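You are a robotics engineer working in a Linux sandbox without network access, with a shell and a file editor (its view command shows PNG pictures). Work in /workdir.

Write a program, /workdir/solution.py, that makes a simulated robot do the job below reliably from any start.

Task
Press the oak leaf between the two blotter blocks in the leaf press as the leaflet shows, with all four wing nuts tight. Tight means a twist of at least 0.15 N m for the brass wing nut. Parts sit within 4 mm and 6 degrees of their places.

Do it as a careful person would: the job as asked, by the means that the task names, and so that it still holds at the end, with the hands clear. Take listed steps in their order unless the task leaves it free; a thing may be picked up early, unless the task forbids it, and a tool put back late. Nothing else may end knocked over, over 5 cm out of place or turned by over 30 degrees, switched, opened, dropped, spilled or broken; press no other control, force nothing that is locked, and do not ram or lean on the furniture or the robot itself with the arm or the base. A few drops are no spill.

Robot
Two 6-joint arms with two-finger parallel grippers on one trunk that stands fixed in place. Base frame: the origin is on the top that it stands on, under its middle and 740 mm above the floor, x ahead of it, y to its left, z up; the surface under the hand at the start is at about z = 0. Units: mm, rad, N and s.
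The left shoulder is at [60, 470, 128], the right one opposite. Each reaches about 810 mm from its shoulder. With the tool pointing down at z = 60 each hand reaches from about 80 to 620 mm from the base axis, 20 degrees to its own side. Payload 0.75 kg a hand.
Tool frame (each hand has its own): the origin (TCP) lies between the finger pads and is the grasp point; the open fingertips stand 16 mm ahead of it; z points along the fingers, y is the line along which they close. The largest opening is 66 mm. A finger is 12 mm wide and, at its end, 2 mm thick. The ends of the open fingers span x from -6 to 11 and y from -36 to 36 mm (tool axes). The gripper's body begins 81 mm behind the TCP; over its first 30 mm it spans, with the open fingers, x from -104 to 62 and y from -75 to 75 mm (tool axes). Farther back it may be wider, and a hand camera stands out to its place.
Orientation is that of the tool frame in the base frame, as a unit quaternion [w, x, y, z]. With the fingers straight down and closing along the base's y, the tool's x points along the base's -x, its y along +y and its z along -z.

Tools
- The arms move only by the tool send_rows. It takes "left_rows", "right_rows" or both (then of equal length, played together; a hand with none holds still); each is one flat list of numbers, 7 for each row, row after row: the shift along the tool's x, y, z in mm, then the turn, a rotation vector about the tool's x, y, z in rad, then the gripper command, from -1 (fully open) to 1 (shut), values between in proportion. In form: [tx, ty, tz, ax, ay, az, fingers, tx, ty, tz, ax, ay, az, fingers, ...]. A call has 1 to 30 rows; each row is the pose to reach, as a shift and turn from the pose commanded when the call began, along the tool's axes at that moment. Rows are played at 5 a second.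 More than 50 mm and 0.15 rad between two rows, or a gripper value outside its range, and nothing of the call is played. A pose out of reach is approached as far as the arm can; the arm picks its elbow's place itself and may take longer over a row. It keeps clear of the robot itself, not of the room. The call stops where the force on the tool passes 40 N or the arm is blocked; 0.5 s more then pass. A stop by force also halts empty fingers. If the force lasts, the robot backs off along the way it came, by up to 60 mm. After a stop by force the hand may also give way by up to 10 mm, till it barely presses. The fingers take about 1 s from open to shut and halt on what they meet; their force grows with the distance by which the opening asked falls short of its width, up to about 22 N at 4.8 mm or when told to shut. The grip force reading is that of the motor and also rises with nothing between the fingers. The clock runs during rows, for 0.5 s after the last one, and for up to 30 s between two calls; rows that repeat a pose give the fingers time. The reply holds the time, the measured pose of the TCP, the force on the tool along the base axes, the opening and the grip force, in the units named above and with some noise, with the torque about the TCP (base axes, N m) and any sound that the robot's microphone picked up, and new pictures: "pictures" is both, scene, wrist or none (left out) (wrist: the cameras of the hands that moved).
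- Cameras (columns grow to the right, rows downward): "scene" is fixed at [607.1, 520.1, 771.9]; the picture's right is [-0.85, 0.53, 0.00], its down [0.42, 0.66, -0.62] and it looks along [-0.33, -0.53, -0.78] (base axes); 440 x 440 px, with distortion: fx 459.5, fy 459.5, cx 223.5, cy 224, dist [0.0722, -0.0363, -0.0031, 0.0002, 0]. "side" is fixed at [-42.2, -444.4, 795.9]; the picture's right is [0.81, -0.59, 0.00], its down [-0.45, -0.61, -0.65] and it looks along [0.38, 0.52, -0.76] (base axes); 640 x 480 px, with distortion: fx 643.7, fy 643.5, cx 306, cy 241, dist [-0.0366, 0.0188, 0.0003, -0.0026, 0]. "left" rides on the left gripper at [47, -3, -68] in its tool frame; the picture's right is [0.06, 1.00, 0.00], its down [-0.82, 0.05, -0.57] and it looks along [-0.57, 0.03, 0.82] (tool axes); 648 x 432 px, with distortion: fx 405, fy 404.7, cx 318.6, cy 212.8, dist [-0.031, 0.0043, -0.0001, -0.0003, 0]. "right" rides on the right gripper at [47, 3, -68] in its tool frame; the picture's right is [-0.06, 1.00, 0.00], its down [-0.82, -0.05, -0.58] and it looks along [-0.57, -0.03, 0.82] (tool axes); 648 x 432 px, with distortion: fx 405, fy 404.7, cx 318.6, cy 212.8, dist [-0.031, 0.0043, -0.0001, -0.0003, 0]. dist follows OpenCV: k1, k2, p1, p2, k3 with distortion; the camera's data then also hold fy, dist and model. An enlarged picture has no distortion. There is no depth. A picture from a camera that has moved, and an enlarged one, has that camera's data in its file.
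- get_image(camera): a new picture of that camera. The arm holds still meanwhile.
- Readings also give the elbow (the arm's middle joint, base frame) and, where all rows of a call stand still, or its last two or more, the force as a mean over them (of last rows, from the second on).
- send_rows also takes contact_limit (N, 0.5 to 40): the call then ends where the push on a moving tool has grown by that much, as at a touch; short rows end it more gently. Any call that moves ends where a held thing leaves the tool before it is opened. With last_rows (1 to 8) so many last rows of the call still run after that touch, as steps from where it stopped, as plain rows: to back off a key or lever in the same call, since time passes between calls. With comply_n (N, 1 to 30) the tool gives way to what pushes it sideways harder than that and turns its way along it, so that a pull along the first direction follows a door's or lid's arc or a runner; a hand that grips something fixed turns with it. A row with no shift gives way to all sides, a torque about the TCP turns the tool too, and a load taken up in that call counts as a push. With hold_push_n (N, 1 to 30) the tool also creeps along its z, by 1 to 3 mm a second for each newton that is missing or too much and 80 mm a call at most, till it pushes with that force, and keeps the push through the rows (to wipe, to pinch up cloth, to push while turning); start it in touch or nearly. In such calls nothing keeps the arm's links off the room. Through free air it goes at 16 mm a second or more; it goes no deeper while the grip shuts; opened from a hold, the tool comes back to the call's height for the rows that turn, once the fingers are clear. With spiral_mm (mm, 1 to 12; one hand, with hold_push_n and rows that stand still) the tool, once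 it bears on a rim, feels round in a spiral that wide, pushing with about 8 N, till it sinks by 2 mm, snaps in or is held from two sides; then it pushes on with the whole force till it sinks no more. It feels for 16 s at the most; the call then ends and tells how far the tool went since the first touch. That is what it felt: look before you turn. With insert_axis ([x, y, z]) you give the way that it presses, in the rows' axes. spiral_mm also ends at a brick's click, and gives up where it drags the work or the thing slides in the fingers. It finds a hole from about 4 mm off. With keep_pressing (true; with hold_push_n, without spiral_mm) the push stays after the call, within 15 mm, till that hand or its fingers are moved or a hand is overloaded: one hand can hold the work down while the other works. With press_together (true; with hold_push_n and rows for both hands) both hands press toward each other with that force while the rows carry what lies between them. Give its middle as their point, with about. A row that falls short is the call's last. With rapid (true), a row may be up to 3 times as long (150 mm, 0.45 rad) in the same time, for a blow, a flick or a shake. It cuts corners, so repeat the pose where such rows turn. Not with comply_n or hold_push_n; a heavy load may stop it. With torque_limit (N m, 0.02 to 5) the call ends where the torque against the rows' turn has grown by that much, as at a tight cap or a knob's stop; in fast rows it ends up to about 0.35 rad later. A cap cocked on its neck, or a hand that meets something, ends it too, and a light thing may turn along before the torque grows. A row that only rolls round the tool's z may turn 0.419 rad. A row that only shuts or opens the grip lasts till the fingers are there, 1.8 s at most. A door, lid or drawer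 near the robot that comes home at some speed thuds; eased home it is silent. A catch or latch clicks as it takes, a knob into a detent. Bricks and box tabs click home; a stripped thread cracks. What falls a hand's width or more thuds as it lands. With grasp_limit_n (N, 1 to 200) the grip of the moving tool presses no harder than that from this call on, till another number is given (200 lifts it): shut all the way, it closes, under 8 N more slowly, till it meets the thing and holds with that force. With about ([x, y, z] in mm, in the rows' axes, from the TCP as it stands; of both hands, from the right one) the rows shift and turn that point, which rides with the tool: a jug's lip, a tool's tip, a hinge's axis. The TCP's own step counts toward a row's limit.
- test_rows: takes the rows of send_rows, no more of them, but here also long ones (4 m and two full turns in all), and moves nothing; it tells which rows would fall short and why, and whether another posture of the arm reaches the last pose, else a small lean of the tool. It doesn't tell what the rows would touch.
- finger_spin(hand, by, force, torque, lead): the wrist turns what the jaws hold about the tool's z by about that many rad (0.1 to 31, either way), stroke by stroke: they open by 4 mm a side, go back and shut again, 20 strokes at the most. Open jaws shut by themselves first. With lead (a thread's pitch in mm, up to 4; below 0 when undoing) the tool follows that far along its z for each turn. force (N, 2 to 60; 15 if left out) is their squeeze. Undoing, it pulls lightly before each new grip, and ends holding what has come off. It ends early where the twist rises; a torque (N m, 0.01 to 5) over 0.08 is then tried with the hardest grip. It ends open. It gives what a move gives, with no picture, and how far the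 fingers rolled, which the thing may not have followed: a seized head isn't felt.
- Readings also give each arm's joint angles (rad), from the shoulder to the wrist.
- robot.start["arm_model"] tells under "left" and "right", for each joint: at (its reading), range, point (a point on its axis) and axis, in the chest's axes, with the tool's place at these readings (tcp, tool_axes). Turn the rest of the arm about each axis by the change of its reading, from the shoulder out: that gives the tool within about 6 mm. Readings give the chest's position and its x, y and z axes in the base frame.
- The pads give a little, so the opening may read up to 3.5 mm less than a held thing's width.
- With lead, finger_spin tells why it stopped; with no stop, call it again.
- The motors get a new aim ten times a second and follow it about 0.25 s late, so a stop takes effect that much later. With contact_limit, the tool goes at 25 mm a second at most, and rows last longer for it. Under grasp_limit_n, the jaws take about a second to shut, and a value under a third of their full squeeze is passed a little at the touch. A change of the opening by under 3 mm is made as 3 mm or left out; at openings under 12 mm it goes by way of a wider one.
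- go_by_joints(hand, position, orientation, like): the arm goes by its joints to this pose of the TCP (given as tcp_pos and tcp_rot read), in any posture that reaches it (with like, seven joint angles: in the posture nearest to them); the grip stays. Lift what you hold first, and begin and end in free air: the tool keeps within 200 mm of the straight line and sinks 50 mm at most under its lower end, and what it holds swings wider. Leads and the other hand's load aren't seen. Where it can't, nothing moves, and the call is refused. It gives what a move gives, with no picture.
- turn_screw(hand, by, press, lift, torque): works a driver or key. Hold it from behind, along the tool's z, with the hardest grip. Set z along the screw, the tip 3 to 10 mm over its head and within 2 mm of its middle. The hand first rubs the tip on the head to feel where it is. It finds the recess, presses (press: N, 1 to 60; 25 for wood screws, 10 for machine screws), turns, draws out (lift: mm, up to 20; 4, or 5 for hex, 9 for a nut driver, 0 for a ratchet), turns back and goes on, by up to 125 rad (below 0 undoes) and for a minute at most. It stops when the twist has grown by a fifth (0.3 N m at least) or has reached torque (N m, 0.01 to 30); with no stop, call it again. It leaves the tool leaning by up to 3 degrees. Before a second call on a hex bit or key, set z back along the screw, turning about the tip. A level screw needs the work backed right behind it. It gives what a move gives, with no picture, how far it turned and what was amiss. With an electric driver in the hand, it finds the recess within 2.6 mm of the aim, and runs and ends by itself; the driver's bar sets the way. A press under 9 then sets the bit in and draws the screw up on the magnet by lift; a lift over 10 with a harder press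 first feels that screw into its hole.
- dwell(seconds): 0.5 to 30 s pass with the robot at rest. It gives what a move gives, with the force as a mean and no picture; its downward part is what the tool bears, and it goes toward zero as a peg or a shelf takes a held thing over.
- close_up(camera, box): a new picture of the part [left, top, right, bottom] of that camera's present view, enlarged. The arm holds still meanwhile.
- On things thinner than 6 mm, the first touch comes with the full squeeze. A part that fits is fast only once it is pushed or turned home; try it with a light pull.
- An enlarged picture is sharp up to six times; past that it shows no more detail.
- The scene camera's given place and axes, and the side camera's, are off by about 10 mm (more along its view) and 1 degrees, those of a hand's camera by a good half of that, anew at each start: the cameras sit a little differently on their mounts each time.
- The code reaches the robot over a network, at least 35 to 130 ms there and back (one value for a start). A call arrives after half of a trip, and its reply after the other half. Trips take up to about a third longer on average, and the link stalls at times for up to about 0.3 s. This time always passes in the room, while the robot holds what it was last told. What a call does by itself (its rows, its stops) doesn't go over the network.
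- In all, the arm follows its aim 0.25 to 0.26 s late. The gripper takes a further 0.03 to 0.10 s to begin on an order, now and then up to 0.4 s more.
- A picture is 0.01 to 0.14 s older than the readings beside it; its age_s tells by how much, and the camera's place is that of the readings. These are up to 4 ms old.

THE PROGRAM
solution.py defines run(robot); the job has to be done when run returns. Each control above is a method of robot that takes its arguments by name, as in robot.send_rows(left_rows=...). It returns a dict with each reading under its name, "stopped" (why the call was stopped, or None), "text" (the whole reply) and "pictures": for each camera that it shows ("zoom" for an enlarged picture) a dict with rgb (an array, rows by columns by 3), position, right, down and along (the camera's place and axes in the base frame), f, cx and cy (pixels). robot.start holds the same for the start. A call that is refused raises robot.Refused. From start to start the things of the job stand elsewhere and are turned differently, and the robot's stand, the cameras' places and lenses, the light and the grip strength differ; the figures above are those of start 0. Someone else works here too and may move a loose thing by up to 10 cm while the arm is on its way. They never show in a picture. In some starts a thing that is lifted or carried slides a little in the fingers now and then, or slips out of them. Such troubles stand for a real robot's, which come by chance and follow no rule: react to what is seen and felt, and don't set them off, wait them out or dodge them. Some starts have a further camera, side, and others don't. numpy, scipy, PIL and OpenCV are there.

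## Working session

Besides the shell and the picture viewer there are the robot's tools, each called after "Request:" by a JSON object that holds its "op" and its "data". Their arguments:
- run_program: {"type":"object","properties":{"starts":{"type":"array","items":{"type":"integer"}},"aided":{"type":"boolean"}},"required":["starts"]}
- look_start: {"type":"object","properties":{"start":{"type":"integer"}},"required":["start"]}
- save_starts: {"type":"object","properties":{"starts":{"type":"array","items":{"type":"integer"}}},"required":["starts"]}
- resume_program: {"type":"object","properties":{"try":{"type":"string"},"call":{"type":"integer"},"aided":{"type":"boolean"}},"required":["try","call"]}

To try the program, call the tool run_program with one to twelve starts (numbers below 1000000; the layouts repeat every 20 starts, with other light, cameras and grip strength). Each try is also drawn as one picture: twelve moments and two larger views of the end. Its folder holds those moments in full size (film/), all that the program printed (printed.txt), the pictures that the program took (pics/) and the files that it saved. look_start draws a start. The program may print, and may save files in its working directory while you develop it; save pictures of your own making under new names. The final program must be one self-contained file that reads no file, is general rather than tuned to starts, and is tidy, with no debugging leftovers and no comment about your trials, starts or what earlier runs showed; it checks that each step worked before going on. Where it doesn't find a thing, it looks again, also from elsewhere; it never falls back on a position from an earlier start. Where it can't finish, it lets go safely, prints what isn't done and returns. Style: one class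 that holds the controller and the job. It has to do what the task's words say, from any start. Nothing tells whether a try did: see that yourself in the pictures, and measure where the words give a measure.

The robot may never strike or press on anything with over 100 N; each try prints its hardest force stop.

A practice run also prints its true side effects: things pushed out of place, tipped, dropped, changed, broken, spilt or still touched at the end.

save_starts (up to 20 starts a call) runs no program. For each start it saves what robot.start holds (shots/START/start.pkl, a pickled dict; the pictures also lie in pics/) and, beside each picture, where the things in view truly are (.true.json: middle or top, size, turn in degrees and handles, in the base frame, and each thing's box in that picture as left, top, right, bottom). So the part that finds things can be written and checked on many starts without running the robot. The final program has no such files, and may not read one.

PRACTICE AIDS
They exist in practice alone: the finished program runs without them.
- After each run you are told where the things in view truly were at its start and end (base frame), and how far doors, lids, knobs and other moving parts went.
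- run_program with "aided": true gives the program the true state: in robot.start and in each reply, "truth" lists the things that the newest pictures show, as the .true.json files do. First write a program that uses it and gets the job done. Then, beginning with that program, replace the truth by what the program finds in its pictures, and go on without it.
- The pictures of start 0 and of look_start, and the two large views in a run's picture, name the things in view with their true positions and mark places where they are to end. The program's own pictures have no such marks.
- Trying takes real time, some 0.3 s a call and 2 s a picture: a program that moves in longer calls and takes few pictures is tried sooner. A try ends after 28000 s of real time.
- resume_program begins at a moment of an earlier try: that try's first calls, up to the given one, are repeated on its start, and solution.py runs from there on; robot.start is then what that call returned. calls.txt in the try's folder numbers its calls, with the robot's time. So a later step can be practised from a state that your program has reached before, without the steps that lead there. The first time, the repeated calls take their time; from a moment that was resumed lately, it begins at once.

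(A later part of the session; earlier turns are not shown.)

```bash
cd /workdir && cat dev/p7_nuts.py dev/tail_dev.py dev/tail_a.py dev/build.py dev/lib.py dev/mont.py
```

```text
import pickle,os,time,json
np.set_printoptions(precision=2,suppress=True,linewidth=180)
_fit=fit; FITS=[]
def fit(views,model,*a,**k):
    r=_fit(views,model,*a,**k)
    for v in views: v.__dict__.setdefault('fits',[]).append((inv(v.T)@r.T,model,r.share,r.support))
    return r
def draw(v,name):
    im=(v.rgb[:,:,::-1]*(.85+.15*v.free[...,None])).astype(np.uint8).copy(); best={}
    for f in getattr(v,'fits',[]):
        c=(v.T@f[0])[:2,3]; k=[k for k in best if k[0]==f[1].__name__ and norm(np.array(k[1])-c)<25]
        k=k[0] if k else (f[1].__name__,tuple(c))
        if k not in best or f[3]>best[k][3]*.9: best[k]=f
    for i,((C,model,share,sup),col) in enumerate(zip(best.values(),[(255,0,0),(0,0,255),(0,160,0),(255,0,255)]*19)):
        T=v.T@C
        for E,*_ in model(apply(inv(T),v.T[:3,3])):
            for u in project(v,apply(T,E[:,:3])).clip(-999,9999): cv2.circle(im,tuple(np.round(u*16).astype(int)),12,col,-1,cv2.LINE_AA,4)
        cv2.putText(im,'%s %.2f %d'%(model.__name__[:-6],share,sup),(5,40+18*i),0,.5,col,1,cv2.LINE_AA)
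    cv2.putText(im,name,(5,20),0,.6,(0,255,255),2)
    cv2.imwrite(name+'.jpg',im)
class Counter:
    def __init__(s,r): s.r=r; s.start=r.start; s.Refused=r.Refused; s.n=0; s.t=0; s.log=open('texts.txt','w')
    def __getattr__(s,k):
        def f(**kw):
            s.n+=1; r=getattr(s.r,k)(**kw); s.t=r.get('time',s.t); s.last=r
            print('##',s.n,k,{a:b for a,b in kw.items() if 'rows' not in a},[len(b)//7 for a,b in kw.items() if '_rows' in a and a!='last_rows'],'\n'+'\n'.join(l for l in r['text'].splitlines() if not l.startswith(('chest','left_elbow','right_elbow'))),file=s.log,flush=True)
            return r
        return f
class Pick(pickle.Pickler):
    def persistent_id(s,o): return o.__name__ if type(o)==type(draw) and o.__name__ in globals() else None
class Unpick(pickle.Unpickler):
    def persistent_load(s,n): return globals()[n]
class Dev(LeafPress):
    def __init__(s,robot):
        s.views=[]; super().__init__(Counter(robot))
    def look(s,*a,**k):
        v=super().look(*a,**k); v.fits=[]; v.name='v%03d'%s.robot.n; s.flush(3); s.views.append(v); return v
    def flush(s,keep=0):
        while len(s.views)>keep:
            v=s.views.pop(0); draw(v,v.name)
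            d={k:x for k,x in v.__dict__.items() if k in('K','T','rgb','free','tool','q')}; d['arm']=v.arm.name
            if KEEP: np.savez_compressed(v.name+'.npz',**d)
    def save(s,name):
        st={k:v for k,v in s.__dict__.items() if k not in('robot','views')}; st['n']=s.robot.n; st['start']=s.robot.start
        p=Pick(open(name+'.pkl','wb')); p.dump(st); del p; print('saved',name,'call',s.robot.n,'t',s.robot.t)
    @classmethod
    def load(cls,robot,f):
        s=cls.__new__(cls); st=Unpick(open('/workdir/runs/'+f+'.pkl','rb')).load(); s.robot=Counter(robot); s.robot.n=st.pop('n'); s.robot.start=st.pop('start'); s.views=[]; s.__dict__.update(st); return s
KEEP=True
def show(T): return np.r_[T[:3,3],np.degrees([yaw_of(T),tilt_of(T)])]

def LOG(*a): print(*a,flush=True)
def run(robot):
    J=Dev(robot); arm=J.left
    try:
        J.survey(); J.save('cal')
        part=make_leaf()
        for handle,gaps,sq,depth in (((13.9,0,-1),(47,55),5,5.5),((-12.6,0,-1),(38,47),5,5.5),((13.9,0,-1),(47,55),12,5.5)):
            part.handle,part.gaps,part.squeeze,part.depth=handle,gaps,sq,depth
            print('=====',handle,sq)
            try:
                place=J.fetch(arm,part); h0=part.held
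                for k in range(8):
                    J.travel(arm,(shift(z=25)@part.T if k%2 else shift(z=58)@J.top()@place)@inv(part.held))
                    v=J.look(arm); f=fit([v],part.model,v.tool@part.held,[3,3,2,.06,.06,.06],WIDE); part.held=inv(v.tool)@f.T
                    print(k,untwist(inv(h0)@part.held)*[1,1,1,57,57,57],arm.gap)
            except Trouble as e: print('TROUBLE',e,J.robot.n)
            J.recover()
    finally: J.flush()
import sys,glob
s=''.join(open(f).read() for f in sorted(glob.glob('/workdir/p[0-9]_*.py')))
for t in sys.argv[1:]: s+='\n\n'+open(t).read()
open('/workdir/solution.py','w').write(s); compile(s,'solution.py','exec'); print(len(s.splitlines()),'lines')
import sys,pickle,json,glob,os; sys.path.insert(0,'/workdir/dev')
from mont import mont
exec(compile(''.join(open(f).read() for f in sorted(glob.glob('/workdir/p[0-9]_*.py'))),'/workdir/solution.py','exec'))
np.set_printoptions(precision=2,suppress=True,linewidth=180)
def quat(q): return Rotation.from_quat([q[1],q[2],q[3],q[0]]).as_matrix()
def draw(v,items,info=None,scale=1):
    im=cv2.resize(v.rgb[:,:,::-1].copy(),None,fx=scale,fy=scale,interpolation=cv2.INTER_CUBIC)
    for (T,model),col in zip(items,[(255,0,0),(0,0,255),(0,160,0),(255,0,255)]*9):
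      for E,*_ in model(apply(inv(T),v.T[:3,3])):
        if len(E):
            for u in project(v,apply(T,E[:,:3])).clip(-999,9999): cv2.circle(im,tuple(np.round(((u+.5)*scale-.5)*16).astype(int)),12,col,-1,cv2.LINE_AA,4)
    if info: cv2.putText(im,info,(5,20),0,.6,(0,0,255),2)
    return im
def load(f):
    d=np.load(f); rgb=d['rgb']
    log=np.log(cv2.GaussianBlur(rgb.astype(np.float32),(0,0),.7)+10)
    return SimpleNamespace(K=d['K'],T=d['T'],rgb=rgb,free=d['free'].copy(),tool=d['tool'],q=d['q'],tones=np.dstack([log.mean(2),log[...,0]-log[...,1],log[...,1]-log[...,2]]))
class Unpick(pickle.Unpickler):
    def persistent_load(s,n): return globals()[n]
def state(f): return Unpick(open('/workdir/runs/'+f+'.pkl','rb')).load()
def show(T): return np.r_[T[:3,3],np.degrees([yaw_of(T),tilt_of(T)])]

def LOG(*a): print(*a,flush=True)
import sys,cv2,numpy as np
def mont(files,out,cols,scale=1.0):
    ims=[cv2.imread(f) if isinstance(f,str) else f for f in files]
    ims=[i for i in ims if i is not None]
    ims=[cv2.resize(i,None,fx=scale,fy=scale,interpolation=cv2.INTER_AREA if scale<1 else cv2.INTER_CUBIC) for i in ims]
    h=max(i.shape[0] for i in ims);w=max(i.shape[1] for i in ims)
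    rows=(len(ims)+cols-1)//cols
    M=np.zeros((rows*h,cols*w,3),np.uint8)
    for k,i in enumerate(ims):
        M[k//cols*h:k//cols*h+i.shape[0],k%cols*w:k%cols*w+i.shape[1]]=i
    cv2.imwrite(out,M)
if __name__=='__main__':
    mont(sys.argv[4:],sys.argv[1],int(sys.argv[2]),float(sys.argv[3]))
```

```bash
cd /workdir && wc -l p*_*.py && cat p1_geom.py p2_vision.py
```

```text
  156 p1_geom.py
  265 p2_vision.py
  147 p3_models.py
   23 p4_space.py
  285 p5_control.py
  198 p6_job.py
  194 p7_nuts.py
 1268 total
"""Press the oak leaf between two blotters in the leaf press and tighten its four wing nuts.

All poses are 4 x 4 matrices in the base frame, in mm and rad. The readings of the arms are off
by degrees, so the program first calibrates each arm and its camera on the press base. Every
part is then located by fitting its edges to pictures of the hand cameras.
"""
from copy import copy
from functools import lru_cache
from itertools import product
from types import SimpleNamespace

import cv2
import numpy as np
from numpy.linalg import inv, norm
from scipy.optimize import least_squares
from scipy.spatial.transform import Rotation

# ---------------------------------------------------------------------------------- poses


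def pose(position=(0, 0, 0), rotation=np.eye(3)):
    T = np.eye(4)
    T[:3, :3], T[:3, 3] = rotation, position
    return T


def shift(x=0., y=0., z=0.):
    return pose((x, y, z))


def turn(x=0., y=0., z=0.):
    return pose(rotation=cv2.Rodrigues(np.array([x, y, z], float))[0])


def twist(six):
    """The pose with this shift and rotation vector."""
    return shift(*six[:3]) @ turn(*six[3:])


def untwist(T):
    return np.r_[T[:3, 3], Rotation.from_matrix(T[:3, :3]).as_rotvec()]


def level(x, y, z, yaw):
    return shift(x, y, z) @ turn(z=yaw)


def yaw_of(T):
    return np.arctan2(T[1, 0] - T[0, 1], T[0, 0] + T[1, 1])


def tilt_of(T):
    return np.arccos(np.clip(T[2, 2], -1, 1))


def levelled(T):
    return level(*T[:3, 3], yaw_of(T))


def wrap(angle, period=2 * np.pi):
    return (angle + period / 2) % period - period / 2


def same_way(T, like):
    """The pose of a thing with two like ends, the way round that is closest to `like`."""
    return T if T[:3, 0] @ like[:3, 0] > 0 else T @ FLIP


def apply(T, points):
    return np.asarray(points, float) @ T[:3, :3].T + T[:3, 3]


DOWN = turn(y=np.pi)  # fingers down, the camera looking along x
FLIP = turn(z=np.pi)

# ----------------------------------------------------------------------------- kinematics

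JOINTS = [0, 1, 3, 4, 5, 6]  # the entries of a reading that are real joints
ROLL = np.eye(6)[5]
LONGEST = 594.  # from the shoulder to the wrist
OPEN, SHUT = 67., -1.  # openings to ask of the fingers


def make_arm(name, start):
    """An arm's geometry with all joints at zero, and its state."""
    model = start["arm_model"][name]
    at, points, axes, limits = (np.array(model[key], float)[JOINTS]
                                for key in ("at", "point", "axis", "range"))
    T, home_points, signs = shift(*np.round(start["chest position"])), [], []
    for angle, point, axis in zip(at, points, axes):
        home_points.append(apply(T, point))
        signs.append(np.sign((T[:3, :3] @ axis).sum()))
        T = T @ shift(*point) @ turn(*-angle * axis / norm(axis)) @ shift(*-point)
    _, shoulder, elbow, _, wrist, _ = home_points
    return SimpleNamespace(
        name=name, side=np.sign(shoulder[1]), sign=np.array(signs), limits=limits.T,
        shoulder=shoulder, upper=(elbow - shoulder) * [1, 0, 1], fore=norm(wrist - elbow),
        hand=norm(apply(T, model["tcp"]) - wrist),
        q=at, command=at, offset=np.zeros(6), sag=np.zeros(6), opening=OPEN, gap=66.,
        load=None, parked=False)


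def forward(arm, q):
    a = q * arm.sign
    return (shift(*arm.shoulder) @ turn(z=a[0]) @ turn(y=a[1]) @ shift(*arm.upper) @ turn(y=a[2])
            @ shift(z=arm.fore) @ turn(z=a[3]) @ turn(y=a[4]) @ turn(z=a[5]) @ shift(z=arm.hand))


def stretch(arm, T):
    """The distance from the shoulder to the wrist with the tool at T."""
    return norm(T[:3, 3] - arm.hand * T[:3, 2] - arm.shoulder)


def inverse(arm, T, like, longest=np.inf):
    """The joint angles that reach T, or come closest to it, with the wrist posture of `like`."""
    d, upper = T[:3, 3] - arm.hand * T[:3, 2] - arm.shoulder, norm(arm.upper)
    span = np.clip(norm(d), 50, min(upper + arm.fore - 1e-3, longest))
    heading, lean = np.arctan2(d[1], d[0]), np.arctan2(norm(d[:2]), d[2])
    upper_lean = (lean - np.arccos((span**2 + upper**2 - arm.fore**2) / (2 * span * upper))
                  - np.arctan2(arm.upper[0], arm.upper[2]))
    fore_lean = lean + np.arccos((span**2 + arm.fore**2 - upper**2) / (2 * span * arm.fore))
    W = turn(y=-fore_lean) @ turn(z=-heading) @ T
    options = [arm.sign * [heading, upper_lean, fore_lean - upper_lean,
                           np.arctan2(s * W[1, 2], s * W[0, 2]), s * np.arccos(min(W[2, 2], 1)),
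                           np.arctan2(s * W[2, 1], -s * W[2, 0])] for s in (1, -1)]
    return min(options, key=lambda q: norm((q - like)[3:5]))


def route(arm, q, goals, speed=1.):
    """Joint angles, a row apart, along straight lines from q through these poses."""
    path = []
    for goal in goals:
        end, origin = inverse(arm, goal, q, LONGEST + 2), forward(arm, q)[:3, 3]
        rows = max(norm(goal[:3, 3] - origin) / 28, abs(end - q).max() / .1) / speed
        for share in (1 - np.cos(np.linspace(0, np.pi, int(rows) + 3)[1:])) / 2:
            between = q + share * (end - q)
            T = pose(origin + share * (goal[:3, 3] - origin), forward(arm, between)[:3, :3])
            path.append(inverse(arm, T, between, LONGEST + 2))
        q = end
    return path


def droop(arm, q):
    """How far each joint rests from its command: the middle and half the width of the dead band."""
    lever = (apply(turn(y=q[1]), arm.upper)[0] + arm.fore * np.sin(q[1] + q[2]) - 450) / 100
    return (np.array([0, -17 - 3.8 * lever, -8.5, 0, 0, 0]) / 1000 + arm.sag,
            np.array([2.5, 13.5 + 3.5 * lever, 7, 3, 3, 2.5]) / 1000)


def strain(arm, T):
    """The joint angles for T and how awkward they are, which is infinite out of reach."""
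    q = inverse(arm, T, [0, 0, 0, 0, 1.5, 0])
    span = stretch(arm, T)
    if span > LONGEST or (q < arm.limits[0] + .12).any() or (q > arm.limits[1] - .12).any() or q[4] < .35:
        return q, np.inf
    return q, (max(span - 550, 0) / 20)**2 + .1 * q[5]**2 + .5 * q[3]**2

# --------------------------------------------------------------------------------- vision
# A model maps the camera's place, in the part's frame, to groups of edge samples. A sample is a
# point and its tangent. A group also says what its edges look like: a "step" towards the inside,
# "any" step or a dark "line", in which mix of brightness, redness and yellowness, and how strong.

WIDE = (24, 16, 10, 6, 4, 3, 3)  # how many pixels far edges are sought in each round of a fit


def make_view(picture):
    """A picture without distortion, as brightness, redness and yellowness."""
    K = np.array([[picture["f"], 0, picture["cx"]],
                  [0, picture.get("fy", picture["f"]), picture["cy"]], [0, 0, 1]])
    rgb = picture["rgb"]
    if "dist" in picture:
        maps = cv2.initUndistortRectifyMap(K, np.array(picture["dist"], float), None, K,
                                           rgb.shape[1::-1], cv2.CV_32FC1)
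        rgb = cv2.remap(rgb, *maps, cv2.INTER_CUBIC, borderMode=cv2.BORDER_REPLICATE)
    axes = np.transpose([picture["right"], picture["down"], picture["along"]])
    log = np.log(cv2.GaussianBlur(rgb.astype(np.float32), (0, 0), .7) + 10)
    return SimpleNamespace(
        K=K, T=pose(picture["position"], Rotation.from_matrix(axes).as_matrix()), rgb=rgb,
        tones=np.dstack([log.mean(2), log[..., 0] - log[..., 1], log[..., 1] - log[..., 2]]),
        free=np.ones(rgb.shape[:2], np.uint8))


def project(view, points):
    seen = apply(inv(view.T), points)
    return seen[..., :2] / np.maximum(seen[..., 2:], 1) * np.diag(view.K)[:2] + view.K[:2, 2]


def on_plane(view, pixel, z):
    """Where the ray of this pixel comes down to the height z."""
    ray = view.T[:3, :3] @ inv(view.K) @ [*pixel, 1]
    return view.T[:3, 3] + ray * (z - view.T[2, 3]) / ray[2]


def sample(image, pixels):
    return cv2.remap(image, pixels.astype(np.float32), None, cv2.INTER_LINEAR,
                     borderMode=cv2.BORDER_REPLICATE)


def visible(view, pixels):
    return cv2.remap(view.free, pixels.astype(np.float32), None, cv2.INTER_NEAREST) > 0


def hide(view, *bodies):
    """The view without what the convex hulls of these sets of points cover."""
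    view = copy(view)
    view.free = view.free.copy()
    for points in bodies:
        hull = cv2.convexHull(project(view, points).clip(-5000, 5000).round().astype(np.int32))
        cv2.fillConvexPoly(view.free, hull, 0)
        cv2.polylines(view.free, [hull], True, 0, 7)
    return view


def along(corners, step, closed=True):
    """Edge samples along a polygon."""
    corners = np.asarray(corners, float)
    corners = np.vstack([corners, corners[:1]]) if closed else corners
    sides = np.diff(corners, axis=0)
    lengths = norm(sides, axis=1) + 1e-9
    ends = np.cumsum(lengths)
    count = max(1, round(ends[-1] / step))
    s = (np.arange(count) + .5) * ends[-1] / count
    k = np.searchsorted(ends, s)
    tangents = sides[k] / lengths[k, None]
    return np.hstack([corners[k + 1] - (ends[k] - s)[:, None] * tangents, tangents])


def rectangle(a, b, z=0.):
    return np.array([[a, b, z], [-a, b, z], [-a, -b, z], [a, -b, z]], float)


def circle(radius, z, centre=(0, 0), count=20):
    angles = np.arange(count) * 2 * np.pi / count
    return np.c_[centre[0] + radius * np.cos(angles), centre[1] + radius * np.sin(angles),
                 np.full(count, z)]


def silhouette(solids, eye, step):
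    """Edge samples around a union of convex solids, each given by its corners."""
    ahead = np.vstack(solids).mean(0) - eye
    ahead /= norm(ahead)
    right = np.cross(ahead, np.eye(3)[np.argmin(abs(ahead))])
    axes = np.array([right, np.cross(ahead, right), ahead * norm(right)]).T

    def flatten(points):
        seen = (points - eye) @ axes
        return 1000 * seen[:, :2] / seen[:, 2:]

    rims = [solid[cv2.convexHull(flatten(solid).astype(np.float32), clockwise=True,
                                 returnPoints=False)[:, 0]] for solid in solids]
    edges = []
    for rim in rims:
        samples = along(rim, step)
        for other in rims:
            if other is not rim:
                corners = flatten(other)
                sides = np.roll(corners, -1, 0) - corners
                d = flatten(samples[:, :3])[:, None] - corners
                outside = (sides[:, 0] * d[..., 1] - sides[:, 1] * d[..., 0]) / norm(sides, axis=1)
                samples = samples[outside.max(1) > 1]
        edges.append(samples)
    return np.vstack(edges)


def find_edges(view, T, model, reach):
    """Rows of a model point, the pixel where its edge shows, the edge's normal and a weight."""
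    found = []
    steps = np.arange(-reach - 3, reach + 4.)
    for samples, kind, mix, strength in model(apply(inv(T), view.T[:3, 3])):
        if not len(samples):
            continue
        pixels = project(view, apply(T, samples[:, :3]))
        tangents = project(view, apply(T, samples[:, :3] + .1 * samples[:, 3:])) - pixels
        tangents /= norm(tangents, axis=1, keepdims=True) + 1e-12
        normals = tangents[:, ::-1] * [1, -1]
        grid = pixels[:, None] + steps[:, None] * normals[:, None]
        tones = sum(sample(view.tones, grid + k * tangents[:, None]) for k in (-1, 0, 1)) / 3
        bias, tones = .75 * (tones[:, 4:-2, 0] - tones[:, 2:-4, 0]) * (kind != "line"), tones * mix
        if kind == "line":
            score = ((tones[:, 6:] + tones[:, :-6]) / 2 - tones[:, 3:-3]).sum(2)
        else:
            rise = tones[:, 4:-2] - tones[:, 2:-4]
            score = rise.sum(2) if kind == "step" else norm(rise, axis=2)
        free = visible(view, grid)
        free = free[:, 1:-5] & free[:, 5:-1]
        peak = (score[:, 1:-1] >= score[:, 2:]) & (score[:, 1:-1] >= score[:, :-2]) & free[:, 1:-1]
        rating = np.where(peak, score[:, 1:-1], 0) * np.exp(-.5 * (steps[4:-4] / reach)**2)
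        i, j = np.arange(len(samples)), 1 + rating.argmax(1)
        before, height, after = score[i, j - 1], score[i, j], score[i, j + 1]
        bend = np.minimum(before - 2 * height + after, -1e-9)
        offset = steps[3 + j] + bias[i, j] + np.clip((before - after) / 2 / bend, -.5, .5)
        weight = np.clip(height / strength - .3, 0, 1) * peak[i, j - 1]
        rows = np.c_[samples[:, :3], pixels + offset[:, None] * normals, normals, weight]
        found.append(rows[free[:, reach]])
    return np.vstack(found)


def fit(views, model, guess, spread, reaches=(16, 10, 6, 4, 3, 3), begin=None):
    """Fit a model's edges to the views. `spread` is how unsure the guess is, along its axes."""
    T, prior = guess if begin is None else begin, 1 / np.square(spread)
    for reach in reaches:
        edges = [find_edges(view, T, model, reach) for view in views]

        def misses(T):
            return np.concatenate([((project(view, apply(T, rows[:, :3])) - rows[:, 3:5])
                                    * rows[:, 5:7]).sum(1) for view, rows in zip(views, edges)])

        strength = np.concatenate([rows[:, 7] for rows in edges])
        miss, step, away = misses(T), np.zeros(6), untwist(inv(guess) @ T)
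        J = np.transpose([(misses(T @ twist(d)) - miss) / d.sum()
                          for d in np.diag([1e-2] * 3 + [1e-4] * 3)])
        for scale in np.maximum(reach / np.array([1.5, 3, 5, 5]), .6):
            weight = strength / (1 + ((miss + J @ step) / scale)**2)**2 / scale**2
            information = (J.T * weight) @ J
            step = -np.linalg.solve(information + np.diag(prior), J.T @ (weight * miss) + prior * away)
        T = T @ twist(step)
    support = strength[abs(misses(T)) < 1.3].sum()
    return SimpleNamespace(T=T, support=support, share=support / max(len(miss), 1),
                           information=information)


def best(fits):
    return max(fits, key=lambda found: found.support, default=None)


def from_above(view, z, xs, ys):
    """The view's tones on a level grid at the height z, and where they are usable."""
    X, Y = np.meshgrid(xs, ys)
    points = np.dstack([X, Y, np.full_like(X, z)])
    pixels = project(view, points)
    free = cv2.erode(visible(view, pixels).astype(np.uint8), np.ones((5, 5))) > 0
    free &= norm(points[..., :2] - view.T[:2, 3], axis=2) < 2.2 * (view.T[2, 3] - z)
    pixel_size = norm(points.mean((0, 1)) - view.T[:3, 3]) / view.K[0, 0]
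    tones = cv2.GaussianBlur(view.tones, (0, 0), max(.4 * (xs[1] - xs[0]) / pixel_size, .3))
    return cv2.GaussianBlur(sample(tones, pixels), (0, 0), .7), free


def edge_maps(tones, free, kind, mix, strength, slack):
    """How well an edge shows within `slack` cells of every cell, for 24 directions."""
    dy, dx = np.gradient(tones * np.float32(mix), axis=(0, 1))
    maps = []
    for angle in np.arange(24, dtype=np.float32) * np.float32(np.pi / 12):
        c, s = np.cos(angle), np.sin(angle)
        rise, cross = c * dx + s * dy, c * dy - s * dx
        if kind == "line":
            gy, gx = np.gradient(rise.sum(2))
            score = 6 * (c * gx + s * gy) - 4 * abs(c * gy - s * gx)
        elif kind == "step":
            score = 2 * (rise.sum(2) - abs(cross.sum(2)))
        else:
            score = 2 * (norm(rise, axis=2) - norm(cross, axis=2))
        score = cv2.dilate(np.clip(score / strength, 0, 1) * free, np.ones((2 * slack + 1,) * 2))
        maps.append(cv2.GaussianBlur(np.where(free, score, .3).astype(np.float32), (0, 0), slack))
    return np.array(maps)


def vote(maps, samples, cell, margin):
    """How well level edge samples show when they are shifted to each cell within the margin."""
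    places = (samples[:, :2] / cell).round().astype(int).clip(-margin, margin) + margin
    bins = (np.arctan2(samples[:, 3], -samples[:, 4]) * 12 / np.pi).round().astype(int) % 24
    rows, columns = np.array(maps.shape[1:]) - 2 * margin
    return sum(maps[k, j:j + rows, i:i + columns] for (i, j), k in zip(places, bins))


def candidates(view, model, z, count, period=np.pi):
    """The level poses at the height z at which a flat model's edges show best."""
    xs, ys, margin = np.arange(40, 580, 1.5), np.arange(-480, 500, 1.5), 45
    tones, free = from_above(view, z, xs, ys)
    if not free.any():
        return []
    xs, ys, crop = xs[free.any(0)], ys[free.any(1)], np.ix_(free.any(1), free.any(0))
    yaws, votes = np.arange(0, period, np.pi / 36), 0
    for samples, *look in model(np.array([0, 0, 1e4])):
        samples = samples[abs(samples[:, 2]) < 10].reshape(-1, 3)
        if len(samples):
            maps = np.pad(edge_maps(tones[crop], free[crop], *look, 2)[:, ::2, ::2],
                          [(0, 0), (margin, margin), (margin, margin)], constant_values=.3)
            votes += np.array([vote(maps, apply(turn(z=yaw), samples).reshape(-1, 6), 3, margin)
                               for yaw in yaws])
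    poses = []
    for _ in range(count):
        k, j, i = np.unravel_index(votes.argmax(), votes.shape)
        poses.append(level(xs[2 * i], ys[2 * j], z, yaws[k]))
        votes[abs(wrap(yaws - yaws[k], period)) < .3, max(j - 6, 0):j + 7, max(i - 6, 0):i + 7] = 0
    return poses


def spots(view, z):
    """The places at the height z where something small and coloured shows, the clearest first."""
    xs, ys = np.arange(40, 580, 1.5), np.arange(-480, 500, 1.5)
    tones, free = from_above(view, z, xs, ys)
    dy, dx = np.gradient(tones * np.float32([.3, .5, 1]), axis=(0, 1))
    weight = free / ((dx**2 + dy**2).sum(2) + .05**2)
    xx, yy, xy = (cv2.GaussianBlur((a * b).sum(2) * weight, (0, 0), 6)
                  for a, b in ((dx, dx), (dy, dy), (dx, dy)))
    score = xx + yy - np.hypot(xx - yy, 2 * xy)
    j, i = np.nonzero((score == cv2.dilate(score, np.ones((21, 21)))) & (score > .08))
    return [np.array([xs[i[k]], ys[j[k]], z]) for k in np.argsort(-score[j, i])]


def solid_candidates(view, model, point, poses, reach, count):
    """Those of the poses, moved sideways by up to `reach`, at which a small model shows best."""
    cell, margin = .6, 60
    steps = cell * np.arange(-round(reach / cell) - margin, round(reach / cell) + margin + 1)
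    eye = view.T[:3, 3]
    tones, free = from_above(view, point[2], point[0] + steps, point[1] + steps)
    maps, rated = edge_maps(tones, free, *model(eye)[0][1:], 1), []
    for T in poses:
        samples = model(apply(inv(T), eye))[0][0]
        rays = apply(T, [samples[:, :3], samples[:, :3] + samples[:, 3:]]) - eye
        here, ahead = eye - point + rays * (point[2] - eye[2]) / rays[..., 2:]
        votes = vote(maps, np.c_[here, ahead - here], cell, margin) / len(samples)
        j, i = np.unravel_index(votes.argmax(), votes.shape)
        rated.append((votes.max(), shift(steps[margin + i], steps[margin + j]) @ T))
    return sorted(rated, key=lambda pair: -pair[0])[:count]


def whitener(found, floor):
    """The matrix that scales the error of a fitted pose to standard deviations."""
    covariance = 9 * inv(found.information + 1e-4 * np.eye(6)) + np.diag(np.square(floor))
    return inv(np.linalg.cholesky(covariance))
```

```bash
cd /workdir && cat p3_models.py p4_space.py
```

```text
# ---------------------------------------------------------------------------------- parts
# A flat part's frame lies in the middle of its top face, x along its length. A nut's frame lies
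# in the middle of its boss's top face, x along its wings and z the way they point.

BOARD_TOP, BASE_TOP = 9., 30.
STUDS = rectangle(89, 39)
STUD_HEIGHT, STUD_RADIUS, HOLE_RADIUS = 41.5, 3., 3.75
PLATE_THICKNESS, BLOTTER_THICKNESS, BASE_THICKNESS = 14., 9., 21.
BOSS_RADIUS, BOSS_HEIGHT, BORE_RADIUS, WING_HALF = 7.5, 10., 3.4, 1.8
WING_TIP = 5.5  # the height of the flats at the wings' ends
WING = np.array([(6.9, -7), (12.2, -4.4), (17.5, 1.8), (17.9, 3.7), (17.9, 7.4), (17, 9.7),
                 (14.7, 10.8), (11, 10.8), (9.6, 9.6), (5.7, 0)])
KNOB_HEIGHT = 23.
KNOB = np.array([(15.6 * np.cos(a), KNOB_HEIGHT + 10.3 * np.sin(a)) for a in np.linspace(-1.2, 1.2, 7)])
LEAF = np.array([(-55.7, 1), (-46, 6.8), (-40, 9.6), (-34, 11), (-30, 10.3), (-28, 9), (-20, 15.5),
                 (-12.5, 19.8), (-7, 21), (-2, 19.5), (1, 16.5), (2, 14.3), (10, 21.8), (15, 25),
                 (19.5, 26.1), (24, 24.5), (28, 20), (29.8, 15.2), (35, 21), (41.5, 23.2), (47, 21),
                 (52, 15.5), (55.4, 9.5), (58, 11), (62, 9.7), (66, 5), (67.5, 0)]) - [5.6, 0]


def slab_edges(half_length, half_width, thickness, eye):
    """A slab's top edges that face away from the eye, those that face it, and its visible feet."""
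    far, near = [np.zeros((0, 6))], [np.zeros((0, 6))]
    corners = rectangle(half_length, half_width)
    for a, b in zip(corners, np.roll(corners, -1, 0)):
        (far if np.cross(b - a, eye - a)[2] > 0 else near).append(along([a, b], 4, False)[1:-1])
    near = np.vstack(near)
    return np.vstack(far), near, near - [0, 0, thickness, 0, 0, 0]


def stud_edges(eye, lowest):
    sides = []
    for stud in STUDS:
        aside = np.cross([0, 0, 1], eye - stud)
        aside *= STUD_RADIUS / norm(aside)
        low, high = stud + [0, 0, lowest], stud + [0, 0, STUD_HEIGHT - 2]
        sides += [along([low + aside, high + aside], 3, False),
                  along([high - aside, low - aside], 3, False)]
    return np.vstack(sides)


def base_model(eye):
    far, _, _ = slab_edges(105, 55, BASE_THICKNESS, eye)
    return [(along(rectangle(76.2, 30.3), 4), "line", (1, 0, 0), .06),
            (far, "step", (0, 1, 0), .03), (stud_edges(eye, 6), "step", (.2, -1, -1), .08)]


def blotter_model(eye):
    far, near, feet = slab_edges(74, 28, BLOTTER_THICKNESS, eye)
    return [(far, "step", (1, -.5, -.5), .15), (near, "step", (1, 0, 0), .08),
            (feet, "step", (.3, -1, -1), .15)]


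def leaf_model(eye):
    outline = np.vstack([LEAF * [1, -1], LEAF[-2::-1]])
    edges = along(np.c_[outline, np.full(len(outline), -.5)], 2)
    return [(edges[::2], "step", (0, 1, .3), .08), (edges[1::2], "any", (.5, 1, 1), .07)]


def plate_model(eye):
    far, near, _ = slab_edges(105, 55, PLATE_THICKNESS, eye)
    holes = np.vstack([along(circle(HOLE_RADIUS, 0, stud), 1.6) for stud in STUDS])
    return [(far, "any", (.5, 1, 1), .05), (near, "step", (1, 0, 0), .15),
            (holes, "step", (-1, 0, 0), .25), (knob_edges(eye), "any", (.5, 1, 1), .15)]


def knob_edges(eye):
    return silhouette([np.vstack([circle(*ring) for ring in KNOB])], eye, 3)


def stud_model(eye):
    """A stud above the top plate, in the frame of its tip."""
    stud = np.vstack([circle(STUD_RADIUS, -.4), circle(STUD_RADIUS, -7)])
    return [(silhouette([stud], eye, .8), "step", (.2, -1, -1), .08)]


def nut_solids():
    boss = np.vstack([circle(BOSS_RADIUS, 0), circle(BOSS_RADIUS, -BOSS_HEIGHT)])
    wing = np.vstack([np.insert(WING, 1, y, axis=1) for y in (WING_HALF, -WING_HALF)])
    return [boss, wing, wing * [-1, 1, 1]]


NUT = nut_solids()
NUT_POINTS = np.vstack(NUT)


def nut_model(eye):
    edges, rise = [silhouette(NUT, eye, 1.2)], eye[2] / norm(eye)
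    if rise > .6 or rise < -.4:
        edges.append(along(circle(BORE_RADIUS, 0 if rise > 0 else -BOSS_HEIGHT), 1.2))
    return [(np.vstack(edges), "any", (.6, 1, 1), .15)]


def nut_poses(x, y, floor):
    """The ways in which a nut can stand or lie around this point."""
    poses = [level(x, y, floor + BOSS_HEIGHT, yaw) for yaw in np.arange(18) * np.pi / 18]
    for pitch, height in ((90, 7.3), (110, 6.8)):
        poses += [level(x, y, floor + height, yaw) @ turn(x=np.radians(pitch))
                  for yaw in np.arange(30) * np.pi / 15]
    return poses


def finger_model(gap):
    """The outline of the fingers' ends, in the tool frame, as the hand's own camera sees it."""
    corners = np.array([[16.8, 16.5, -19], [9.6, 1.65, 16], [9.6, 0, 16], [-.4, 0, 16],
                        [-13.1, 3.5, -19]]) + [0, gap / 2, 0]
    samples = np.vstack([along(corners, 1.2, False), along(corners[::-1] * [1, -1, 1], 1.2, False)])
    return lambda eye: [(samples, "step", (-1, 0, 0), .15)]


def box_points(half_length, half_width, thickness):
    rim = along(rectangle(half_length, half_width), 20)[:, :3]
    rim = np.vstack([rim, rectangle(half_length, half_width)])
    return np.vstack([rim, rim - [0, 0, thickness]])


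def make_part(name, model, points, gaps, squeeze, **more):
    """`points` span its body, and the fingers close on it to a width between the two `gaps`."""
    return SimpleNamespace(name=name, model=model, points=points, thickness=-points[:, 2].min(),
                           gaps=gaps, squeeze=squeeze, T=None, misses=0, **more)


def make_blotter(name):
    return make_part(name, blotter_model, box_points(74, 28, BLOTTER_THICKNESS), (52, 59), 10,
                     rest=30, period=np.pi, handle=(0, 0, -2), depth=4.5)


def make_leaf():
    return make_part("leaf", leaf_model, box_points(62, 26, 2), (38, 47), 5,
                     rest=23, period=2 * np.pi, handle=(-12.6, 0, -1), depth=5.5)


def make_plate():
    return make_part("top plate", plate_model, box_points(105, 55, PLATE_THICKNESS), (27, 34), 200,
                     rest=33, period=np.pi, handle=(0, 0, KNOB_HEIGHT), depth=8)


def make_nut(T):
    nut = make_part("wing nut", nut_model, NUT_POINTS, (33.5, 37.5), 15)
    nut.T, nut.seen = T, False
    return nut


def grasp(point, yaw, lean, depth, aside=3.):
    """The tool's pose with a point `depth` behind the fingers' ends and `aside` towards the camera."""
    return level(*point, yaw) @ DOWN @ turn(y=lean) @ shift(-aside, 0, depth - 16)

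# ---------------------------------------------------------------------------------- space

MIDDLE = [(290, 30), (250, 110), (300, -70), (390, 50), (200, 0)]  # where to look for the press
SIDE = [(320, 250), (240, 250), (420, 270), (320, 140), (320, 370)]  # and for parts, on the left
STAGES = [(x, y) for x in (-45, 0, 45) for y in (-38, 38)] + [(-85, 0), (85, 0)]  # on the top plate


def finger_solids(gap):
    """The corners of both fingers in the tool frame."""
    finger = np.array([[9.6, 0, 16], [-.4, 0, 16], [9.6, 1.7, 16], [-.4, 1.7, 16], [23, 29, -50],
                       [-24, 29, -50], [-24, 6.5, -50], [23, 6.5, -50]]) + [0, gap / 2, 0]
    return [finger, finger * [1, -1, 1]]


@lru_cache
def hand_points(gap):
    """Points on the outside of the hand, in the tool frame."""
    points = [along(rectangle(83, 75, z) - [21, 0, 0], 20)[:, :3] for z in (-81, -130)]
    points += [rectangle(14, 14, -64) + [54, 0, 0], circle(50, -200)]
    for finger in finger_solids(gap):
        points += [np.linspace(finger[i], finger[j], 14) for i, j in ((0, 7), (1, 6), (2, 4), (3, 5))]
    return np.vstack(points)
```

```bash
cd /workdir && cat p5_control.py
```

```text
class Trouble(Exception):
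    """A step did not work."""


class LeafPress:
    """The controller of both arms and the job."""

    def __init__(self, robot):
        self.robot = robot
        self.arms = self.left, self.right = [make_arm(name, robot.start) for name in ("left", "right")]
        self.calibrated = False
        self.base = None  # the pose of the press base
        self.stack = []  # the flat parts that are in the press
        self.loose = []  # the nuts that were seen lying about
        self.mounted = {}  # for each stud with a nut, the nut's pose in the base's frame
        self.wall = 465.  # the leaflet's foot is beyond this x

    # ------------------------------------------------------------------------- controller

    def tool(self, arm):
        """The true pose of the tool."""
        return forward(arm, arm.q + arm.offset)

    def read(self, reply, arm):
        w, *xyz = reply[arm.name + "_tcp_rot"]
        T = pose(reply[arm.name + "_tcp_pos"], Rotation.from_quat([*xyz, w]).as_matrix())
        arm.q = inverse(arm, T, np.array(reply[arm.name + "_joint angles"])[JOINTS])
        arm.gap = reply[arm.name + "_finger_gap"]
        return reply

    def anchor(self, arm):
        """Command a known pose that keeps the arm where it is, for later rows to count from."""
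        arm.command = arm.q + droop(arm, arm.q)[0]
        T = forward(arm, arm.command)
        *xyz, w = Rotation.from_matrix(T[:3, :3]).as_quat().tolist()
        self.read(self.robot.go_by_joints(hand=arm.name, position=T[:3, 3].tolist(), orientation=[w, *xyz],
                                          like=np.insert(arm.command, 2, 0).tolist()), arm)

    def play(self, arm, rows, **options):
        """Send rows of a shift, a turn and the fingers' opening, and tell why they stopped."""
        rows = np.array(rows, float)
        rows[:, 6] = np.clip((33 - rows[:, 6]) / 33.8, -1, 1)
        reply = self.robot.send_rows(**{arm.name + "_rows": rows.ravel().tolist()}, **options)
        return self.read(reply, arm)["stopped"]

    def send(self, arm, commands, **options):
        """Send joint commands as rows, with more rows in between where a step is too long."""
        chain = [arm.command]
        for command in commands:
            step = untwist(inv(forward(arm, chain[-1])) @ forward(arm, command))
            count = int(max(norm(step[:3]) / 46, norm(step[3:]) / .14)) + 1
            chain += list(np.linspace(chain[-1], command, count + 1)[1:])
        for first in range(1, len(chain), 30):
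            origin, part = inv(forward(arm, arm.command)), chain[first:first + 30]
            stopped = self.play(arm, [[*untwist(origin @ forward(arm, command)), arm.opening]
                                      for command in part], **options)
            if stopped:
                raise Trouble(f"the {arm.name} arm was stopped: {stopped}")
            arm.command = part[-1]

    def move(self, arm, *goals, speed=1.):
        """Go along straight lines through these true poses, making up for the joints' friction."""
        held, slack = arm.q + arm.offset, arm.command - arm.q - droop(arm, arm.q)[0]
        commands = []
        for q in route(arm, held, goals, speed):
            middle, band = droop(arm, q)
            moving = abs(q - held) > 1.5e-3
            slack = np.where(moving, np.sign(q - held) * band, np.clip(slack, -band, band))
            held = np.where(moving, q, held)
            commands.append(q - arm.offset + middle + slack)
        arm.parked = False
        self.send(arm, commands)

    def roll(self, arm, angle, step=.4, **options):
        """Turn the hand about its own axis, and tell whether it was stopped."""
        angles = np.linspace(0, angle, int(abs(angle) / step) + 2)[1:]
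        stopped = self.play(arm, [[0, 0, 0, 0, 0, a, arm.opening] for a in angles], **options)
        arm.command = arm.command + angle * ROLL
        if stopped:
            self.anchor(arm)
        return stopped

    def lift(self, arm, height, speed=.5):
        self.move(arm, shift(z=height) @ self.tool(arm), speed=speed)

    def trim(self, arm, goal, tolerance):
        """Take out the last millimetres sideways with the wrist, whose joints stick least."""
        command = arm.q + droop(arm, arm.q)[0]
        for attempt in range(5):
            error = untwist(inv(self.tool(arm)) @ goal)[[0, 1, 5]]
            if attempt and norm(error * [1, 1, 60]) < tolerance:
                break
            here = inv(forward(arm, arm.q))
            J = np.transpose([untwist(here @ forward(arm, arm.q + d)) for d in np.eye(6)[3:] * 1e-4])
            command = command + np.r_[0, 0, 0, np.linalg.solve(J[[0, 1, 5]] / 1e-4, error)]
            self.send(arm, [command])
            self.send(arm, [command] * 2)

    def approach(self, arm, goal, tolerance=.5):
        """Come down to a pose slowly and exactly."""
        if self.tool(arm)[2, 3] > goal[2, 3] + 22:
            self.move(arm, shift(z=14) @ goal)
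        self.move(arm, goal, speed=.3)
        self.trim(arm, goal, tolerance)

    def set_gap(self, arm, opening, **options):
        arm.opening = opening
        self.send(arm, [arm.command] * 2, **options)

    # ------------------------------------------------------------------------- free space

    def top(self):
        """The pose of the uppermost face in the press."""
        return self.base @ shift(z=sum(part.thickness for part in self.stack))

    def closed(self):
        return any(part.model is plate_model for part in self.stack)

    def tip(self, stud):
        return apply(self.base, STUDS[stud] + [0, 0, STUD_HEIGHT])

    def posts(self):
        """The top and the radius of everything that sticks up."""
        nuts = [nut.T for nut in self.loose] + [self.base @ T for T in self.mounted.values()]
        posts = [(self.tip(stud), STUD_RADIUS) for stud in range(4)]
        posts += [(T[:3, 3] + [0, 0, 11], 18) for T in nuts]
        return posts + [(apply(self.top(), [0, 0, KNOB_HEIGHT + 10]), 16)] * self.closed()

    def clear(self, T, gap, margin=0., floor=BOARD_TOP, load=np.zeros((0, 3))):
        """Whether a hand at T and its load keep off the floor, the press, the leaflet and the pole."""
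        points = np.vstack([hand_points(gap), load])
        margin = margin + .05 * np.maximum(16 - points[:, 2], 0)
        points = apply(T, points)
        x, y, z = points.T
        hits = [z - margin < floor, x - .7 * z > self.wall, np.hypot(x, y) < 70]
        if self.base is not None:
            local = apply(inv(self.top()), points)
            hits.append((np.c_[abs(local[:, :2]) - [105, 55], local[:, 2]].max(1) < margin))
            hits += [np.maximum(np.hypot(x - top[0], y - top[1]) - radius, z - top[2]) < margin + 2
                     for top, radius in self.posts()]
        return not np.any(hits)

    def travel(self, arm, goal):
        """Go to a pose, as low over the things on the way as is safe."""
        for other in self.arms:
            if other is not arm and not other.parked:
                self.park(other)
        self.cross(arm, goal)

    def cross(self, arm, goal):
        here = self.tool(arm)
        load = apply(arm.load.held, arm.load.points) if arm.load else np.zeros((0, 3))
        for height in range(60, 200, 12):
            up, over = (shift(z=max(height - T[2, 3], 0)) @ T for T in (here, goal))
            if all(self.clear(forward(arm, q), arm.gap, 11, 36, load)
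                   for q in route(arm, inverse(arm, up, arm.q), [over], 1.5)):
                break
        self.move(arm, *[T for T, end in ((up, here), (over, goal)) if T[2, 3] > end[2, 3] + 2], goal)

    def park(self, arm):
        self.cross(arm, level(270, 340 * arm.side, 200, 0) @ DOWN)
        arm.parked = True

    # ---------------------------------------------------------------------------- looking

    def aim(self, view):
        """Put a view where the calibration says that its camera was."""
        view.tool = forward(view.arm, view.q + view.arm.offset)
        view.T = view.tool @ view.arm.camera
        return view

    def look(self, arm):
        """A view of the hand's camera, with the fingers masked."""
        view = make_view(self.robot.get_image(camera=arm.name)["pictures"][arm.name])
        arm.q = inverse(arm, view.T @ inv(arm.mount), arm.q)
        view.arm, view.q = arm, arm.q
        self.aim(view)
        return hide(view, *apply(view.tool, finger_solids(arm.gap)))

    def viewpoints(self, arm, point, distance):
        """The tool poses in reach from which the camera has this point in the middle of its view."""
        poses = []
        for yaw in np.arange(0, 2 * np.pi, np.pi / 12):
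            for pitch in np.radians([-10, 0, 10, 20, 35]):
                T = level(*point, yaw) @ DOWN @ turn(y=pitch)
                T = T @ shift(*-apply(arm.camera, [0, 0, distance]))
                if stretch(arm, T) < 580 and strain(arm, T)[1] < np.inf and self.clear(T, 66, floor=110):
                    poses.append(T)
        return poses

    def overlook(self, arm, point, distance):
        """Look at a point as steeply from above as the arm can."""
        def cost(T):
            q, awkward = strain(arm, T)
            return 6 * (T @ arm.camera)[2, 2] + .5 * awkward + .15 * norm(q - arm.q)

        poses = self.viewpoints(arm, point, distance)
        if poses:
            self.travel(arm, min(poses, key=cost))
        if arm.gap < 60:
            self.set_gap(arm, OPEN)
        return self.look(arm)

    # ------------------------------------------------------------------------ calibration

    def fit_fingers(self, arm):
        """Measure where the camera sits by how it sees its own fingers."""
        self.anchor(arm)
        self.set_gap(arm, OPEN)
        view = make_view(self.robot.get_image(camera=arm.name)["pictures"][arm.name])
        tool = forward(arm, arm.q)
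        arm.mount = inv(tool) @ view.T
        found = best(fit([view], finger_model(arm.gap), tool, [10, 10, 12, .008, .008, .008],
                         (40, 30, 20, 12, 6, 4, 3), tool @ shift(*d))
                     for d in product((-10, 0, 10), (-8, 0, 8), (-16, -5, 5, 16)))
        if found.share < .75:
            raise Trouble(f"the {arm.name} camera does not see its fingers")
        arm.fingers_seen = inv(view.T) @ found.T, whitener(found, [.1, .1, .2, .002, .002, .002])
        arm.camera = inv(arm.fingers_seen[0])

    def sight_base(self, view, guesses):
        """The view with the base's pose as its camera sees it, in a list that may be empty."""
        found = best(fit([view], base_model, guess, [15, 15, 15, .08, .08, .1], WIDE) for guess in guesses)
        if found is None or found.share < .8 or found.support < 110:
            return []
        if self.base is None:
            self.base = level(*found.T[:2, 3], BASE_TOP, yaw_of(found.T))
        return [(view, inv(view.T) @ found.T, whitener(found, [.3, .3, .4, .002, .002, .0015]))]

    def base_candidates(self, view):
        guesses = candidates(view, base_model, BASE_TOP, 3)
        return guesses if self.base is None else [same_way(T, self.base) for T in guesses] + [self.base]

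    def calibrate(self, sightings):
        """Fit the joints' offsets, the cameras' mounts and the base's pose to views of the base."""
        spread = np.r_[np.tile([.03, .008, .008, .05, .05, .05, 9, 9, 9, .01, .01, .01], 2), 50, 50, 1, 1]
        guess = level(*self.base[:2, 3], BASE_TOP, yaw_of(self.base))

        def residuals(x):
            for arm, values in zip(self.arms, x[:24].reshape(2, 12)):
                arm.offset, arm.camera = values[:6], arm.mount @ twist(values[6:])
            self.base = guess @ level(*x[24:])
            return np.concatenate(
                [x / spread]
                + [arm.fingers_seen[1] @ untwist(arm.camera @ arm.fingers_seen[0]) for arm in self.arms]
                + [weights @ untwist(inv(self.base) @ self.aim(view).T @ seen)
                   for view, seen, weights in sightings])

        x = least_squares(residuals, np.zeros(len(spread)), x_scale=spread, max_nfev=8).x
        return residuals(least_squares(residuals, x, x_scale=spread, loss="soft_l1", f_scale=2,
                                       max_nfev=8).x)

    def survey(self):
        """Find the base and calibrate both arms on it."""
        self.base, sightings = None, []
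        for arm in self.arms:
            self.fit_fingers(arm)
        for place in MIDDLE:
            if not sightings:
                view = self.overlook(self.left, (*place, BASE_TOP), 330)
                sightings = self.sight_base(view, self.base_candidates(view))
        if not sightings:
            raise Trouble("the press base was not found")
        views = [view]
        for arm in (self.right, self.left):
            poses = self.viewpoints(arm, self.base[:3, 3], 260)
            if not poses:
                raise Trouble("the press base is out of reach")
            joints = np.array([strain(arm, T)[0] for T in poses]) * [1, 1, 1, 2, 2, 1]
            chosen = [np.argmin(abs(joints[:, 3]) + abs(joints[:, 5]))]
            while len(chosen) < 5:
                chosen.append(norm(joints[:, None] - joints[chosen], axis=2).min(1).argmax())
            for k in sorted(chosen, key=lambda k: joints[k, 5] * -np.sign(arm.q[5])):
                self.travel(arm, poses[k])
                views.append(self.look(arm))
                sightings += self.sight_base(views[-1], self.base_candidates(views[-1]))
        LOG("misfit0", np.sqrt(np.mean(self.calibrate(sightings)**2)), len(sightings), show(self.base))
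        sightings = sum((self.sight_base(self.aim(view), [self.base]) for view in views), [])
        misfit = np.sqrt(np.mean(self.calibrate(sightings)**2))
        LOG("misfit", misfit, len(sightings), show(self.base))
        if misfit > 1.5 or min(sum(view.arm is arm for view, _, _ in sightings) for arm in self.arms) < 4:
            raise Trouble("the views of the press base do not agree")
        self.calibrated, self.origin = True, self.base[:2, 3]
```

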